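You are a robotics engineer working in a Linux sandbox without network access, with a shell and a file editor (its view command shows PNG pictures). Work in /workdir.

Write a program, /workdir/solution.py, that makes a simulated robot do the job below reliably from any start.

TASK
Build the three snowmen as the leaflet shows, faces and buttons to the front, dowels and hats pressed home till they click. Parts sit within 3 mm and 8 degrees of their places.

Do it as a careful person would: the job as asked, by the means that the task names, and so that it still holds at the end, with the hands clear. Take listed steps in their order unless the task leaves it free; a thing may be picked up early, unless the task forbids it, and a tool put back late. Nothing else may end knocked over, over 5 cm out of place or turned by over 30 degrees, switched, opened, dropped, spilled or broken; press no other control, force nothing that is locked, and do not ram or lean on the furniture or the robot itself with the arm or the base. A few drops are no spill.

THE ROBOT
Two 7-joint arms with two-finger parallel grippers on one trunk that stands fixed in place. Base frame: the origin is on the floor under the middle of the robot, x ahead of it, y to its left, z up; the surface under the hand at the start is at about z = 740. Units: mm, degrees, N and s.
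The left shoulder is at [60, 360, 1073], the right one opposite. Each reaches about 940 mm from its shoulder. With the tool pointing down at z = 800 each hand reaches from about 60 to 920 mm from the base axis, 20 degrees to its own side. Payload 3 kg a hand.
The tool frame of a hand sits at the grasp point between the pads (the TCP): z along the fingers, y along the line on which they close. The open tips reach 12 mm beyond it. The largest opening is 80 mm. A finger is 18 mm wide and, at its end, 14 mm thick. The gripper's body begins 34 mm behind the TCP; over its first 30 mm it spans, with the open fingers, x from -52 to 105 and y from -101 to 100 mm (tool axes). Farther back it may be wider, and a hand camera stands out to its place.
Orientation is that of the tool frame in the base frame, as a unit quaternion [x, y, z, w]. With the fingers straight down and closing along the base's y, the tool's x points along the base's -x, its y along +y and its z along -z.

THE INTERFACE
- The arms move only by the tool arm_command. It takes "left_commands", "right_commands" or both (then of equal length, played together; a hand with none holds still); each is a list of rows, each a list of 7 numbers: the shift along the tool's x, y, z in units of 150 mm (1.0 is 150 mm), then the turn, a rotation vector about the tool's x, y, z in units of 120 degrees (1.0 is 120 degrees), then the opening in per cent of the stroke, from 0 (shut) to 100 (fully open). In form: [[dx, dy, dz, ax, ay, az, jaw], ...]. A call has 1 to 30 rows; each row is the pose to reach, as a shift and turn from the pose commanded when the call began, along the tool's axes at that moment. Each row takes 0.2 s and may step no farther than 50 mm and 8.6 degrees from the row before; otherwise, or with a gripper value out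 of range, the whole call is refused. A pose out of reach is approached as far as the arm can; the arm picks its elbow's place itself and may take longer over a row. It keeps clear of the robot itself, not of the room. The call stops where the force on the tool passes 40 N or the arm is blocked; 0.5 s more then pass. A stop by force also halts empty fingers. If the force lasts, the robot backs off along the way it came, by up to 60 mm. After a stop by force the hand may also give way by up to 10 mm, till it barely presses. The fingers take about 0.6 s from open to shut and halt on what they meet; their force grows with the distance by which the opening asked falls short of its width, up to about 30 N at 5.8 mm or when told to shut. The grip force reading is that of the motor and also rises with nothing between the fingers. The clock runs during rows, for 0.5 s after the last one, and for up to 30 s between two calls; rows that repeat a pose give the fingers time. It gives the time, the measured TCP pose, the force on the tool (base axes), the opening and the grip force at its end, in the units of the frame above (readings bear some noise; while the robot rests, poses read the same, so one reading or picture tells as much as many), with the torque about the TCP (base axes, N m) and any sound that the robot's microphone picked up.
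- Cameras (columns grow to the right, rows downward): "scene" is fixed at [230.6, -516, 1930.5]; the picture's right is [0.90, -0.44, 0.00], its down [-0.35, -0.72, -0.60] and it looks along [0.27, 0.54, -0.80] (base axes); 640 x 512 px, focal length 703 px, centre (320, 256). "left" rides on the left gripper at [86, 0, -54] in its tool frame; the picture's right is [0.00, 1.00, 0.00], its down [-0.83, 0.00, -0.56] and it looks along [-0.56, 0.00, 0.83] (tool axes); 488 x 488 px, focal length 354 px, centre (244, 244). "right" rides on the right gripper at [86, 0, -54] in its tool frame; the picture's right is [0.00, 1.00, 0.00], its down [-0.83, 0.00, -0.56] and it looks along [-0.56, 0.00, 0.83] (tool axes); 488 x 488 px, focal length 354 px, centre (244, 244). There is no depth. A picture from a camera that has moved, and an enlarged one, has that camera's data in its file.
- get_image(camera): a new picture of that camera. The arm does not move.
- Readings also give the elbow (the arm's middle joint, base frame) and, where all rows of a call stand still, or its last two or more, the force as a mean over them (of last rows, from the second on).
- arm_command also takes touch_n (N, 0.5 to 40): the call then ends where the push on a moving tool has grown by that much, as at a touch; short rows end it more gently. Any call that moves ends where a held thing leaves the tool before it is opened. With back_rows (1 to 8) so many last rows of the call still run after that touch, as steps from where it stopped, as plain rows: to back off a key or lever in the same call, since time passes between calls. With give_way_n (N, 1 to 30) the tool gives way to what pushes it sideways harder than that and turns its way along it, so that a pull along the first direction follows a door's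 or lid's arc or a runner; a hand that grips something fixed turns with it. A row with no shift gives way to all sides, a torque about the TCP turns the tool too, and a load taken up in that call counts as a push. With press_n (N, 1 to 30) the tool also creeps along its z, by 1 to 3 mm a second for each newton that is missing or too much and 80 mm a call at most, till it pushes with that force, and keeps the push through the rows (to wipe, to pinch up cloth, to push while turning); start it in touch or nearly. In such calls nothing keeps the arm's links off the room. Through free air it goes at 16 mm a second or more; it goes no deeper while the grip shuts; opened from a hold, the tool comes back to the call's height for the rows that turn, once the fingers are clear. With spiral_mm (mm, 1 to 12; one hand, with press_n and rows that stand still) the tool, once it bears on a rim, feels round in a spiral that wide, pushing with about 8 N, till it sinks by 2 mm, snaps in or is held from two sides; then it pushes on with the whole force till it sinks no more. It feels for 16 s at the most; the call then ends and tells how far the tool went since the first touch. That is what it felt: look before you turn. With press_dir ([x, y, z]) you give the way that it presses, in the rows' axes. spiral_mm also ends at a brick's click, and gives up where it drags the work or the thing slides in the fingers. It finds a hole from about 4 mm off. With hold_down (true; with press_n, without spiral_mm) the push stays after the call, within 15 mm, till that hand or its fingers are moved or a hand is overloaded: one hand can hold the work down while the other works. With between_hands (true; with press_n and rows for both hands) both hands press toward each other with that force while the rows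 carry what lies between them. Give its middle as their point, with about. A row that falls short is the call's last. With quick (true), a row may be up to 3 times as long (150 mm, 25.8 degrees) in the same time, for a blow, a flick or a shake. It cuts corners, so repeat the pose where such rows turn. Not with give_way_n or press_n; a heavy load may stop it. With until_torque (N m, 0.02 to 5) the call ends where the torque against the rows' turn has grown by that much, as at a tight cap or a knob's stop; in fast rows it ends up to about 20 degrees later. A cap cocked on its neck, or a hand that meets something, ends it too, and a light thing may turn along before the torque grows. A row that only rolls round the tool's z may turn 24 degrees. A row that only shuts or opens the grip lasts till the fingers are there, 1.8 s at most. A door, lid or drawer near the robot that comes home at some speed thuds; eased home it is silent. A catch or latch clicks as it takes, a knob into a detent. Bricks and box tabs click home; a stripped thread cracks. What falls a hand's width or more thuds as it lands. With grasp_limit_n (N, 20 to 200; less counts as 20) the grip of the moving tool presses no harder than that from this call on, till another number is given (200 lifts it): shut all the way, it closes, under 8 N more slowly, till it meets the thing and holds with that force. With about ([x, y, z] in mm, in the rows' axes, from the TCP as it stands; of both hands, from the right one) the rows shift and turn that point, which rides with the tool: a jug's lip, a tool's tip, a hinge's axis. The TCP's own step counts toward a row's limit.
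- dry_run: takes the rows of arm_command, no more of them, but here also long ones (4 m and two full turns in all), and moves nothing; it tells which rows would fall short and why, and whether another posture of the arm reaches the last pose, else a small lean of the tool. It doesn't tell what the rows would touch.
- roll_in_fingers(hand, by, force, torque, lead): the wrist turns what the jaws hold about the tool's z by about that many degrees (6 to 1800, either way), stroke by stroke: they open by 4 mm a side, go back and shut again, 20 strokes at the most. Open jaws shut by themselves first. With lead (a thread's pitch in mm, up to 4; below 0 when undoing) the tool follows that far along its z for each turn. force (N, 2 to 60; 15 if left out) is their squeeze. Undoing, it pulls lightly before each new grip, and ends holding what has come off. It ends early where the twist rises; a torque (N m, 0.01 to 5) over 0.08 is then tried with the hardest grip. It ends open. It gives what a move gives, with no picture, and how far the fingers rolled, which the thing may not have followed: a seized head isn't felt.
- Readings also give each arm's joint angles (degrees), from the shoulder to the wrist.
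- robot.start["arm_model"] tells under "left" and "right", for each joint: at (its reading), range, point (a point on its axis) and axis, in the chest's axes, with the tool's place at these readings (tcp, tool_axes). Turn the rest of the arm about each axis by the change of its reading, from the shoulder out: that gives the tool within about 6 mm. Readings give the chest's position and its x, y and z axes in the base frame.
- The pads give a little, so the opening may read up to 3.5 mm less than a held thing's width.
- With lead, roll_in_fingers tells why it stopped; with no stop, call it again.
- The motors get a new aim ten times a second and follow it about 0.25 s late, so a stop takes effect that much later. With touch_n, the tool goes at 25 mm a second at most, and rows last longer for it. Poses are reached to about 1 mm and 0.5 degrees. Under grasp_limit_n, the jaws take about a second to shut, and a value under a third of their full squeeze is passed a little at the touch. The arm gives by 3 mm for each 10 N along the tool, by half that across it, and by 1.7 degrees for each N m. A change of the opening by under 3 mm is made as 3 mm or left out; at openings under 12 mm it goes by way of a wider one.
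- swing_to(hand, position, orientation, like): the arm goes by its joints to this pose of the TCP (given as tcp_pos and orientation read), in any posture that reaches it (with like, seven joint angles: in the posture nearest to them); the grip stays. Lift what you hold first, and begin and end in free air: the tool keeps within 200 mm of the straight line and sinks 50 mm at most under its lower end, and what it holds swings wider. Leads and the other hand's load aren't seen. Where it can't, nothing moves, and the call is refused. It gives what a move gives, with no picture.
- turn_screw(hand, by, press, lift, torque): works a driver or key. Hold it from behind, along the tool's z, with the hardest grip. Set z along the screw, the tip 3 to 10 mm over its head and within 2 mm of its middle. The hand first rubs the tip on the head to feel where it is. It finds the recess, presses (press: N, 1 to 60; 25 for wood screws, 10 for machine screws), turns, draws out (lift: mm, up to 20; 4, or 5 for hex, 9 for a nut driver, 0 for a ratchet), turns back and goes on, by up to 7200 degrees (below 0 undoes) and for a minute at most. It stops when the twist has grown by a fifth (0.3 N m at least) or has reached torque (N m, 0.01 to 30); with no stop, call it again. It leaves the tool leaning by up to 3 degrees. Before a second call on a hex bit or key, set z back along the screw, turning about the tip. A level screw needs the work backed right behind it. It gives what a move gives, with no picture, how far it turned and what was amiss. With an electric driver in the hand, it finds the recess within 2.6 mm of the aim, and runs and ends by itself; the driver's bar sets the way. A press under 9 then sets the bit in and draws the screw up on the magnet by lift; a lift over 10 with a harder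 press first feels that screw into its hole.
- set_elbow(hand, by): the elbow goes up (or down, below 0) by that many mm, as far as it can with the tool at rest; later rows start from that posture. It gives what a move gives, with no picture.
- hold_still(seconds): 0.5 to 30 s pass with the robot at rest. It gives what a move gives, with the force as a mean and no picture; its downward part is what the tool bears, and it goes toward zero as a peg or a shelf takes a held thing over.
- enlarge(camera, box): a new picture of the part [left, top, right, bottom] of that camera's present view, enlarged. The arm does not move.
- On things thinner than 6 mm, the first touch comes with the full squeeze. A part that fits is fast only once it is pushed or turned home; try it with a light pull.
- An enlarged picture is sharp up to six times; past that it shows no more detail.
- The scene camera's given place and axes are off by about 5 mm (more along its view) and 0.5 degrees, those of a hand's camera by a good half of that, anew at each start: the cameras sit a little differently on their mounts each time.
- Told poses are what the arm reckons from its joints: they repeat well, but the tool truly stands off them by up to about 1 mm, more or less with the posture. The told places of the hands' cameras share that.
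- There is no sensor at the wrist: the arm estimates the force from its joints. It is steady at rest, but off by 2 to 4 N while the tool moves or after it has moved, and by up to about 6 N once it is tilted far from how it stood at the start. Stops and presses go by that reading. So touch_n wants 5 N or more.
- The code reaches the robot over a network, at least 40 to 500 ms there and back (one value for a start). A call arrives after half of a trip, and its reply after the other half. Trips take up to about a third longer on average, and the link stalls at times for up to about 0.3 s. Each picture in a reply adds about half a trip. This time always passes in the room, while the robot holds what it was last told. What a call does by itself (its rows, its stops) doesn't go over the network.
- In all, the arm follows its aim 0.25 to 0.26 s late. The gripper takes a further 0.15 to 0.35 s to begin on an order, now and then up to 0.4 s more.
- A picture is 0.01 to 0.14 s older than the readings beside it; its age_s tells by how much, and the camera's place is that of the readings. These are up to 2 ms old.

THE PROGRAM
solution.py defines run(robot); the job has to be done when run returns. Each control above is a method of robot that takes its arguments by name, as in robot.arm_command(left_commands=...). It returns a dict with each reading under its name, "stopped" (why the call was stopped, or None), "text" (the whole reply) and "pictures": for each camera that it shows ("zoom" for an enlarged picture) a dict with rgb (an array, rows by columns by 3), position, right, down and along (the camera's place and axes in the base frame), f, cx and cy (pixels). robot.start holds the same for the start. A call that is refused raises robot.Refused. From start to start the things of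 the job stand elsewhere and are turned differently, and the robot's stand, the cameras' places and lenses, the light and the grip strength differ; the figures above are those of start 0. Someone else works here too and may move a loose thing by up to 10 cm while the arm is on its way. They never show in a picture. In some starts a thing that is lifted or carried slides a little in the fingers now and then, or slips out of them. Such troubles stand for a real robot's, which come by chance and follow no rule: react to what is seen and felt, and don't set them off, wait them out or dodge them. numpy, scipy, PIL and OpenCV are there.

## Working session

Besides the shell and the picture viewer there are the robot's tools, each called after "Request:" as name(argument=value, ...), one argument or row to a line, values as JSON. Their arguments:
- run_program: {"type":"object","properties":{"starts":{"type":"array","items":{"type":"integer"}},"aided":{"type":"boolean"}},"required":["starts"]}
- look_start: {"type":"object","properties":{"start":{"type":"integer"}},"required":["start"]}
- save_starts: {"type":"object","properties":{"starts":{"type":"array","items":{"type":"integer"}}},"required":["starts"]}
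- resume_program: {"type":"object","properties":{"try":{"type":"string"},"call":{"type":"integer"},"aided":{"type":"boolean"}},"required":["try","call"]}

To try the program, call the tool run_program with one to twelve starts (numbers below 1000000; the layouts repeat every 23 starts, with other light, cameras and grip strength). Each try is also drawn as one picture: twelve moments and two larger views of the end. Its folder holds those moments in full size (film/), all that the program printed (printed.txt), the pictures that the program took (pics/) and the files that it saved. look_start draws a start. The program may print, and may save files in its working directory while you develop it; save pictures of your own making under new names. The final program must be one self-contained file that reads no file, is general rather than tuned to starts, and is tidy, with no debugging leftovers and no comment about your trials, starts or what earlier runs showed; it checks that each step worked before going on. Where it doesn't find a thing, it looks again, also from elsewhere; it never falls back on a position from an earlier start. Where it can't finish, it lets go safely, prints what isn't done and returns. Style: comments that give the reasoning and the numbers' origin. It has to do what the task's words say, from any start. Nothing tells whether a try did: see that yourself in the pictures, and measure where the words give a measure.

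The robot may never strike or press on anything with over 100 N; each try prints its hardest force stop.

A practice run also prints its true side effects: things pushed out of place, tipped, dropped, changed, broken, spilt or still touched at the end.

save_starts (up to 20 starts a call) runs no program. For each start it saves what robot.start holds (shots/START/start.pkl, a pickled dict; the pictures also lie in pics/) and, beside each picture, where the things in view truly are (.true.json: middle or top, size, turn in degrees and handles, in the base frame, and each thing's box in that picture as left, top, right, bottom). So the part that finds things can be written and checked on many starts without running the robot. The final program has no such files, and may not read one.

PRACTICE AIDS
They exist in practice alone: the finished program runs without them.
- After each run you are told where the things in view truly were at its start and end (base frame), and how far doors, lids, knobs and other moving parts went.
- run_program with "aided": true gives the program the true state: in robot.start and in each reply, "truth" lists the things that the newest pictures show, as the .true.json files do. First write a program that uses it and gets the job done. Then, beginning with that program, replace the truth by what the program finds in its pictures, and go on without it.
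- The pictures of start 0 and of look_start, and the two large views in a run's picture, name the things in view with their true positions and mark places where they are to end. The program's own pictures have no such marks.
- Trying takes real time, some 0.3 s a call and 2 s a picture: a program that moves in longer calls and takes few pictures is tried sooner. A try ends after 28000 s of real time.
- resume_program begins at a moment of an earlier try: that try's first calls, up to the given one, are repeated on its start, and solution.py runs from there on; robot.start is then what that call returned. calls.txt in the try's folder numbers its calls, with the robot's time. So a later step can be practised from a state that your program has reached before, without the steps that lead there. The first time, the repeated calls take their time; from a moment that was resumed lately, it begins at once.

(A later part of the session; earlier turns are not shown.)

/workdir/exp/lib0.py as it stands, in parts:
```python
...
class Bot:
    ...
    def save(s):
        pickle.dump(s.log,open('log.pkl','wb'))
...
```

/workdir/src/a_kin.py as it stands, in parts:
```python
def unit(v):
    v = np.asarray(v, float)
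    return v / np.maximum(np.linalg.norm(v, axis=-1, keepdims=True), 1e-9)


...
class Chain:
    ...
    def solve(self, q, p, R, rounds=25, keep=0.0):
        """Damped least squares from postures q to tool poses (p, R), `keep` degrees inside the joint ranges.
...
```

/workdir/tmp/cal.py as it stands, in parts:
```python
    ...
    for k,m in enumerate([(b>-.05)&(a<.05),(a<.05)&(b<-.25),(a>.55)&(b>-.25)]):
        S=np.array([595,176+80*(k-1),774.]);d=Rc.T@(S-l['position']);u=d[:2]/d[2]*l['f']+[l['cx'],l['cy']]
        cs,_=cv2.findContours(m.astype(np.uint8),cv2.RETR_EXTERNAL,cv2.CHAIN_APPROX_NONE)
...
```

View /workdir/tmp/g.png

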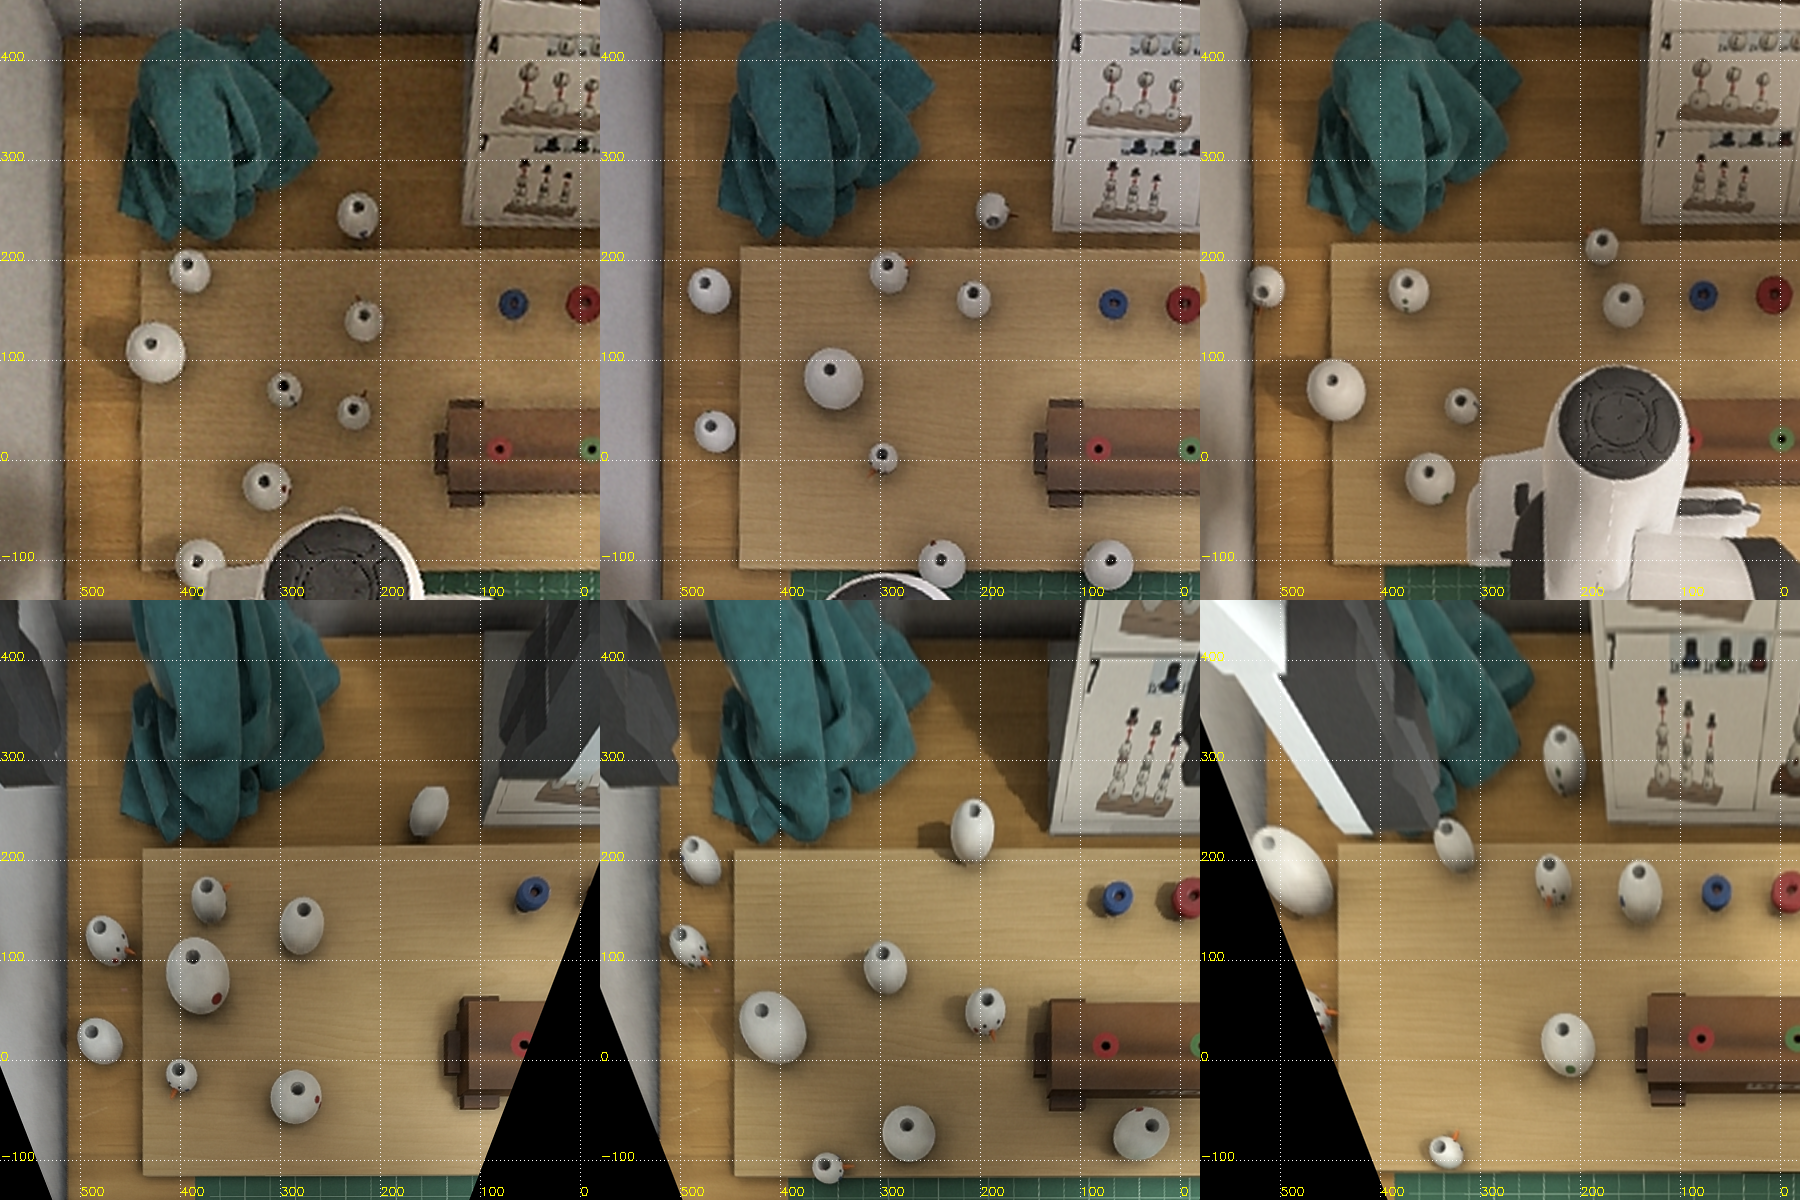

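```bash
cd /workdir
cat > src/00_head.py <<'E'
"""Builds the three bead snowmen of the leaflet.

Order (the leaflet's): dowels, balls, bellies, scarves, heads, hats, each colour on its own socket.
Every part is found in the hand cameras' pictures, taken with a grasp that a collision model shows
to be free both where the part lies and where it goes, measured again in the fingers, set in place
and checked. A part that lies the wrong way for that is first set down better on a free spot.
Units: mm, degrees, N.
"""
import cv2
import numpy as np
from scipy.optimize import least_squares
from scipy.spatial.transform import Rotation

X, Y, Z = np.eye(3)


# ---------------------------------------------------------------- geometry

E
cat > src/b_parts.py <<'E'


# ---------------------------------------------------------------- the kit

COLOURS = ('red', 'green', 'blue')
BEADS = ('ball', 'belly', 'head')
STEPS = ('dowel', 'ball', 'belly', 'scarf', 'head', 'hat')

# Sizes of the kit's parts, measured in enlarged pictures.
SOCKET_ALONG = {'red': 85.0, 'green': -3.6, 'blue': -85.0}     # from the middle of the base, to its left
SOCKET_RING = 11.2                                             # radius of the painted ring
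SOCKET_DEPTH = 14.0
DOWEL_LENGTH = {'red': 155.0, 'green': 137.0, 'blue': 121.0}
DOWEL_RADIUS, DOWEL_PAINT = 4.0, 30.0
BEAD_DIAMETER = {'red': (55, 45, 36), 'green': (47, 38, 31), 'blue': (39, 32, 27)}
BEAD_MOUTH = 6.6                                               # radius of the countersunk hole
SCARF_RADIUS, SCARF_HEIGHT = {'red': 18.0, 'green': 15.8, 'blue': 14.0}, 8.0
HAT_SIZE = {'red': (19.3, 11.6, 26.0), 'green': (17.6, 10.6, 23.0), 'blue': (15.5, 9.0, 20.0)}  # brim, crown, height
HAT_BRIM = 3.0


def circle(radius, count):
    angle = np.arange(count) * 2 * np.pi / count
    return radius * np.column_stack([np.cos(angle), np.sin(angle), 0 * angle])


def direction(azimuth, elevation):
    a, e = np.radians(azimuth), np.radians(elevation)
    return np.stack(np.broadcast_arrays(np.cos(e) * np.cos(a), np.cos(e) * np.sin(a), np.sin(e)), axis=-1)


class Piece:
    """A convex solid of revolution of one material, from its profile of (height, radius) pairs."""

    def __init__(self, material, profile):
        self.material = material
        self.span = profile[0][0], profile[-1][0]
        self.points = np.vstack([circle(r, 40) + h * Z for h, r in profile])


class Shape:
    """One part of the kit. Its frame has z up along the hole and, for beads, x out of the face.

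    pieces: what it looks like; balls: spheres (x, y, z, radius) that stand for it in collision tests;
    low, high: its ends along z; width: what the fingers close on; marks: (material, place) of a bead's spots.
    """

    def __init__(self, kind, colour):
        self.kind, self.colour, self.name = kind, colour, f'{colour} {kind}'
        self.marks = []
        {'dowel': self.dowel, 'scarf': self.scarf, 'hat': self.hat}.get(kind, self.bead)()
        self.points = np.vstack([piece.points for piece in self.pieces])
        self.low, self.high = self.points[:, 2].min(), self.points[:, 2].max()
        self.balls = np.array(self.balls, float)
        self.reach = np.linalg.norm(self.points, axis=1).max()

    def dowel(self):
        """The origin is the middle of the painted tip."""
        r, top = DOWEL_RADIUS, DOWEL_PAINT / 2
        foot = top - DOWEL_LENGTH[self.colour]
        self.pieces = [Piece(None, [(foot, r - 1.5), (foot + 1.5, r), (-top, r)]),
                       Piece(self.colour, [(-top, r), (top - 1.5, r), (top, r - 1.5)])]
        self.balls = [(0, 0, h, r + 0.3) for h in np.linspace(foot + r, top - r + 0.5, 26)]
        self.width = 2 * r

    def scarf(self):
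        r, h = SCARF_RADIUS[self.colour], SCARF_HEIGHT / 2
        self.pieces = [Piece(self.colour, [(-h, r - 1.8), (1.8 - h, r), (h - 1.8, r), (h, r - 1.8)])]
        self.balls = [(*point, h) for point in circle(r - h, 12)]
        self.width = 2 * r

    def hat(self):
        """The origin is the middle of the crown's black upper part, where it is held."""
        brim, crown, height = HAT_SIZE[self.colour]
        band = HAT_BRIM + 0.3 * (height - HAT_BRIM)
        low = -(band + height) / 2
        self.pieces = [Piece('black', [(low, brim), (low + HAT_BRIM, brim)]),
                       Piece(self.colour, [(low + HAT_BRIM, crown + 0.2), (low + band, crown + 0.2)]),
                       Piece('black', [(low + band, crown), (low + height - 0.8, crown), (low + height, crown - 0.8)])]
        self.balls = [(*point + (low + 1.5) * Z, 2) for point in circle(brim - 1.5, 24)]
        self.balls += [(*point + (low + height - 4) * Z, 4) for point in circle(crown - 3.5, 8)]
        self.balls += [(0, 0, low + height / 2, min(crown, height / 2))]
        self.width = 2 * crown

    def bead(self):
        """A sphere about the origin, cut flat at both ends."""
        r = self.radius = BEAD_DIAMETER[self.colour][BEADS.index(self.kind)] / 2
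        low, high = -0.87 * r, min(0.92 * r, np.sqrt(r * r - BEAD_MOUTH ** 2))
        angles = np.linspace(np.arcsin(low / r), np.arcsin(high / r), 17)
        self.pieces = [Piece('white', list(zip(r * np.sin(angles), r * np.cos(angles))))]
        self.balls = [(0, 0, 0, r)]
        self.width = 2 * r
        spots = {'ball': [(0, 5.7)], 'belly': [(0, 33), (0, 6), (0, -20)], 'head': [(-46, -7), (46, -7)]}[self.kind]
        self.marks = [(self.colour, (r + 0.6) * direction(*spot)) for spot in spots]
        if self.kind == 'head':
            self.marks += [('black', (r + 0.4) * direction(side, 18)) for side in (-22, 22)]
            self.marks += [('orange', (r + 3.5) * direction(0, -2))]
            self.balls += [(r + 2, 0, 0, 3), (r + 6, 0, 0, 2), (r + 10, 0, 0, 1.5)]


SHAPES = {(kind, colour): Shape(kind, colour) for kind in STEPS for colour in COLOURS}
E
cat > src/d_vision.py <<'E'


# ---------------------------------------------------------------- pictures

# Tones as (log red/green, log blue/green), which shade changes little; lit and shaded samples of each.
TONES = {
    'white': [(0.04, -0.06), (0.09, -0.16), (-0.07, -0.06)],
    'wood': [(0.18, -0.36), (0.25, -0.50), (0.33, -0.66), (0.37, -0.43), (0.47, -0.55), (0.30, -0.30)],
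    'mat': [(-0.41, -0.22), (-0.48, -0.02), (-0.27, -0.16)],
    'red': [(0.55, -0.04), (0.75, -0.05), (0.95, -0.15), (0.72, -0.22)],
    'green': [(-0.28, -0.43), (-0.22, -0.65), (-0.40, -0.55), (-0.17, -0.36)],
    'blue': [(-0.30, 0.35), (-0.16, 0.20), (-0.45, 0.50)],
    'orange': [(0.60, -0.72), (0.75, -0.70), (0.72, -0.95)],
}


def sample(image, uv):
    """The image's values at pixel positions (..., 2), interpolated."""
    flat = np.ascontiguousarray(uv.reshape(-1, uv.shape[-2], 2), np.float32)
    values = cv2.remap(image, flat, None, cv2.INTER_LINEAR, borderMode=cv2.BORDER_REPLICATE)
    return values.reshape(uv.shape[:-1] + image.shape[2:])


class View:
    """A picture, its camera, and what each pixel seems to be made of."""

    def __init__(self, picture, mount=np.zeros(6), white=np.full(3, 200.0)):
        self.f = picture['f']
        self.centre = np.array([picture['cx'], picture['cy']]) - 0.5
        self.told = np.array(picture['position']), Rotation.from_matrix(
            np.column_stack([picture['right'], picture['down'], picture['along']])).as_matrix()
        self.remount(mount)
        self.rgb = cv2.GaussianBlur(picture['rgb'].astype(np.float32), (0, 0), 0.9) * np.float32(200 / white)
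        self.size = np.array(self.rgb.shape[1::-1])
        self.blocked = np.zeros(self.rgb.shape[:2], np.uint8)
        log = np.log(self.rgb + 2)
        a, b = log[..., 0] - log[..., 1], log[..., 2] - log[..., 1]
        apart = {name: np.min([(a - ta) ** 2 + (b - tb) ** 2 for ta, tb in tones], axis=0)
                 for name, tones in TONES.items()}
        nearest = np.min(list(apart.values()), axis=0)
        like = {name: np.exp((nearest - d) / 0.02) for name, d in apart.items()}
        total = sum(like.values())
        self.share = {name: value / total for name, value in like.items()}
        # Black parts read 25 to 60 where the white fingers read 200; shaded beads and wood are brighter.
        self.light = log.max(axis=2)
        dark = 1 / (1 + np.exp((self.light - np.log(62)) / 0.13))
        self.share['black'] = dark * (1 - sum(self.share[name] for name in COLOURS))

    def remount(self, mount):
        """Applies the mount's error: a shift (mm) and a turn (degrees) in the camera's own axes."""
        position, axes = self.told
        self.eye = position + axes @ mount[:3]
        self.axes = axes @ Rotation.from_rotvec(mount[3:], degrees=True).as_matrix()

    def project(self, points):
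        local = (points - self.eye) @ self.axes
        return self.centre + self.f * local[..., :2] / np.maximum(local[..., 2:], 1)

    def ray(self, uv):
        uv = (np.asarray(uv, float) - self.centre) / self.f
        return unit(np.concatenate([uv, np.ones_like(uv[..., :1])], axis=-1) @ self.axes.T)

    def at_height(self, uv, z):
        ray = self.ray(uv)
        return self.eye + ray * (z - self.eye[2]) / np.minimum(ray[..., 2:], -1e-3)

    def pixel(self, point):
        """Size of a pixel (mm) at that point."""
        return (point - self.eye) @ self.axes[:, 2] / self.f

    def shows(self, points):
        """Which points fall in the picture and not behind the robot."""
        uv = np.rint(self.project(points)).astype(int)
        inside = ((uv >= 1) & (uv < self.size - 1)).all(axis=-1)
        uv = np.clip(uv, 0, self.size - 1)
        return inside & (self.blocked[uv[..., 1], uv[..., 0]] == 0)

    def paint(self, image, points, value):
        """Fills the convex outline of the points; returns the indices of its corners."""
        uv = np.clip(self.project(points), -5000, 5000).astype(np.float32)
        corners = cv2.convexHull(uv, returnPoints=False)[:, 0]
        cv2.fillConvexPoly(image, np.rint(uv[corners] * 8).astype(np.int32), value, shift=3)
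        return corners

    def outline(self, pieces, p, R, count=64):
        """Per piece: its material, points on its visible outline, and their outward normals across the view."""
        eye = R[:, 2] @ (self.eye - p)
        pieces = sorted(pieces, key=lambda piece: -abs(eye - np.clip(eye, *piece.span)))
        labels = np.zeros_like(self.blocked)
        loops = []
        for label, piece in enumerate(pieces, 1):
            points = p + piece.points @ R.T
            corners = self.paint(labels, points, label)
            loops.append(points[np.append(corners, corners[0])])
        materials = np.array(['nothing'] + [str(piece.material) for piece in pieces])
        step = max(0.6, 1.5 * self.pixel(p))
        for label, (piece, loop) in enumerate(zip(pieces, loops), 1):
            run = np.append(0, np.cumsum(np.linalg.norm(np.diff(self.project(loop), axis=0), axis=1)))
            at = (np.arange(count)[:, None] + [0.5, 0.3, 0.7]) * run[-1] / count
            points, before, after = np.stack([np.interp(at.T, run, column) for column in loop.T], axis=-1)
            normals = unit(np.cross(after - before, points - self.eye))
            normals *= np.sign(np.sum(normals * (points - loop.mean(axis=0))))
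            sides = points + np.array([-step, step])[:, None, None] * normals
            uv = np.clip(np.rint(self.project(sides)).astype(int), 0, self.size - 1)
            inner, outer = labels[uv[..., 1], uv[..., 0]]
            keep = self.shows(sides).all(axis=0) & (inner == label) & (materials[outer] != materials[label])
            if keep.any():
                yield piece.material, points[keep], normals[keep]

    def edges(self, material, points, normals, reach):
        """How far along each normal the picture's edge lies, and how clear it is (0 to 1).

        An edge counts where the material ends; bare wood on wood has only its step in brightness.
        """
        pixel = self.pixel(points.mean(axis=0))
        reach = max(reach, 2.5 * pixel)
        step = max(0.7 * pixel, reach / 16)
        n = int(np.ceil(reach / step))
        offsets = np.arange(-n - 3, n + 4) * step
        uv = self.project(points[:, None] + offsets[:, None] * normals[:, None])
        rgb = sample(self.rgb, uv)
        slope = np.linalg.norm(rgb[:, 2:] - rgb[:, :-2], axis=2)
        if material is None:
            wide = np.linalg.norm(rgb[:, 5:-1] - rgb[:, 1:-5], axis=2) / (rgb[:, 3:-3].mean(axis=2) + 20)
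            clear = np.clip(wide / 0.2, 0, 1)
        else:
            share = sample(self.share[material], uv)
            clear = np.clip((share[:, :-6] - share[:, 6:]) / 0.5, 0, 1)
        score = clear * np.sqrt(slope[:, 2:-2]) * np.exp(-0.7 * (offsets[3:-3] / reach) ** 2)
        best, rows = score.argmax(axis=1), np.arange(len(points))
        near = slope[rows[:, None], best[:, None] + np.arange(5)]
        near = (near - near.min(axis=1, keepdims=True)) ** 2 + 1e-6
        return offsets[best + 3] + step * (near @ np.arange(-2, 3)) / near.sum(axis=1), clear[rows, best]


def fit(pieces, p, R, views, reach=4.0, slack=(50, 50, 50), slack_axes=np.eye(3), tilt_slack=0.01):
    """Moves a part from pose (p, R) till its outline lies on the pictures' edges.

    slack (mm along slack_axes) and tilt_slack (degrees) tell how far the start pose is to be trusted.
    Returns the pose and the share of the outline that the pictures bear out.
    """
    p0, axis0, support = p, R[:, 2], 0.0
    for reach in reach * np.array([1, 0.7, 0.45, 0.3, 0.2, 0.2]):
        rows, wanted, weights, good = [], [], [], []
        for view in views:
            tolerance = max(0.3, view.pixel(p))
            for material, points, normals in view.outline(pieces, p, R):
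                offsets, clear = view.edges(material, points, normals, max(reach, 0.8))
                rows.append(np.hstack([normals, np.radians(np.cross(points - p, normals))]))
                wanted.append(offsets)
                weights.append(clear ** 2 * (0.3 / tolerance) ** 2)
                good.append(clear * (np.abs(offsets) < 1.5 * tolerance))
        if sum(map(len, rows)) < 12:
            return p, R, 0.0
        rows, wanted, weights = np.vstack(rows), np.concatenate(wanted), np.concatenate(weights)
        support = np.concatenate(good).mean()
        prior = np.zeros((6, 6))
        prior[:3, :3] = slack_axes @ np.diag(np.array(slack, float) ** -2) @ slack_axes.T
        prior[3:, 3:] = np.eye(3) / tilt_slack ** 2 + 100 * np.outer(R[:, 2], R[:, 2])
        pull = prior @ np.append(p0 - p, np.degrees(np.cross(R[:, 2], axis0)))
        change = np.zeros(6)
        for scale in np.array([1, 0.5, 0.25, 0.25]) * max(reach, 0.6):
            # Errors along an outline are alike, so a point counts as one of 0.5 mm, not of 0.1 mm.
            w = weights / (1 + ((wanted - rows @ change) / scale) ** 2) ** 2 / 0.5 ** 2
            change = np.linalg.solve(rows.T @ (w[:, None] * rows) + prior, rows.T @ (w * wanted) + pull)
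        p, R = p + change[:3], Rotation.from_rotvec(change[3:], degrees=True).as_matrix() @ R
    return p, R, support
E
cat > tmp/lib.py <<'E'
import pickle,json,sys,time,glob
for _f in sorted(glob.glob('/workdir/src/*.py')): exec(compile(open(_f).read(),_f,'exec'))
from PIL import Image
np.set_printoptions(suppress=True,precision=2,linewidth=200)
def overlay(view,items,rgb=None):
    im=np.clip(view.rgb if rgb is None else rgb,0,255).astype(np.uint8).copy()
    for pieces,p,R in items:
        for m,P,N in view.outline(pieces,p,R):
            for u in view.project(P): cv2.circle(im,tuple(np.rint(u*8).astype(int)),7,(255,0,255),-1,cv2.LINE_AA,3)
    return im
def montage(ims,n,path='/workdir/tmp/g.png',size=None):
    if size: ims=[cv2.resize(i,(size,size),interpolation=cv2.INTER_AREA) for i in ims]
    ims=list(ims)+[ims[0]*0]*(-len(ims)%n)
    Image.fromarray(np.vstack([np.hstack(ims[i:i+n]) for i in range(0,len(ims),n)])).save(path)
def truth(s):
    T={}
    for c in ['scene','left','right']:
        for t in json.load(open(f'/workdir/shots/{s}/pics/000_{c}.true.json'))['things']: T[t['name']]=t
    return T
def start(s): return pickle.load(open(f'/workdir/shots/{s}/start.pkl','rb'))
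E
cat > tmp/t2.py <<'E'
exec(open('/workdir/tmp/lib.py').read())
L=pickle.load(open('runs/007_start0/log.pkl','rb'))
mR=np.array([1.6,-.4,5.5,-.06,.04,0]);ims=[]
for i,key,p in [(10,('hat','green'),[595,-34,749]),(11,('hat','blue'),[615,-109,749]),(12,('scarf','green'),[745,106,756])]:
    v=View(L[i],mR);s=SHAPES[key];p=np.array(p,float)-s.low*Z
    t=time.time();q,R,sup=fit(s.pieces,p,np.eye(3),[v],slack=(9,9,.5));print(key,q-p,sup,time.time()-t)
    ims.append(overlay(v,[(s.pieces,q,R)]))
v=View(L[15],mR);s=SHAPES['dowel','blue'];p=np.array([595,94,915.])
q,R,sup=fit(s.pieces,p,np.eye(3),[v,View(L[16],np.array([-2.7,1.7,-2.9,-.12,.51,0]))],reach=10,tilt_slack=5);print(q,R[:,2],sup);ims.append(overlay(v,[(s.pieces,q,R)]))
for run,idx in ((22,(4,6,8,9)),(1,(5,8,9,11))):
  L=pickle.load(open(f'runs/006_start{run}/log.pkl','rb'));T=truth(run)
  for i in idx:
    l=L[i];t=T[l['tag']];w=l['tag'].split();s=SHAPES[w[2],w[0]];v=View(l)
    q,R,sup=fit(s.pieces,np.array(t['centre']),np.eye(3),[v],reach=7);print(l['tag'],q-t['centre'],sup)
    ims.append(overlay(v,[(s.pieces+[Piece(None,[(s.high,BEAD_MOUTH),(s.high+.01,BEAD_MOUTH)])],q,R)]))
montage(ims,4)
E
python3 tmp/t2.py
```

```text
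('hat', 'green') [-0.81 -1.47  0.26] 0.7451126195741018 0.009872913360595703
('hat', 'blue') [-2.21  0.06  0.13] 0.4732514196081357 0.009347200393676758
('scarf', 'green') [ 0.16 -1.06 -0.01] 0.98518234 0.0045549869537353516
[596.24  92.68 907.2 ] [-0.05 -0.02  1.  ] 0.74814075
red buttoned ball [-2.7  -4.79  4.77] 0.8636074
red cheeked head [-0.78 -0.17  6.47] 0.9501072
green buttoned belly [-3.76 -3.31  6.15] 0.88080746
green cheeked head [-0.56 -3.29  7.01] 0.74838924
red buttoned belly [0.43 4.5  3.64] 0.94818664
green buttoned belly [-4.92  0.91  4.43] 0.94665504
green cheeked head [-12.12   8.39   7.06] 0.82782346
blue buttoned belly [-4.07  3.12  4.99] 0.9506365
```

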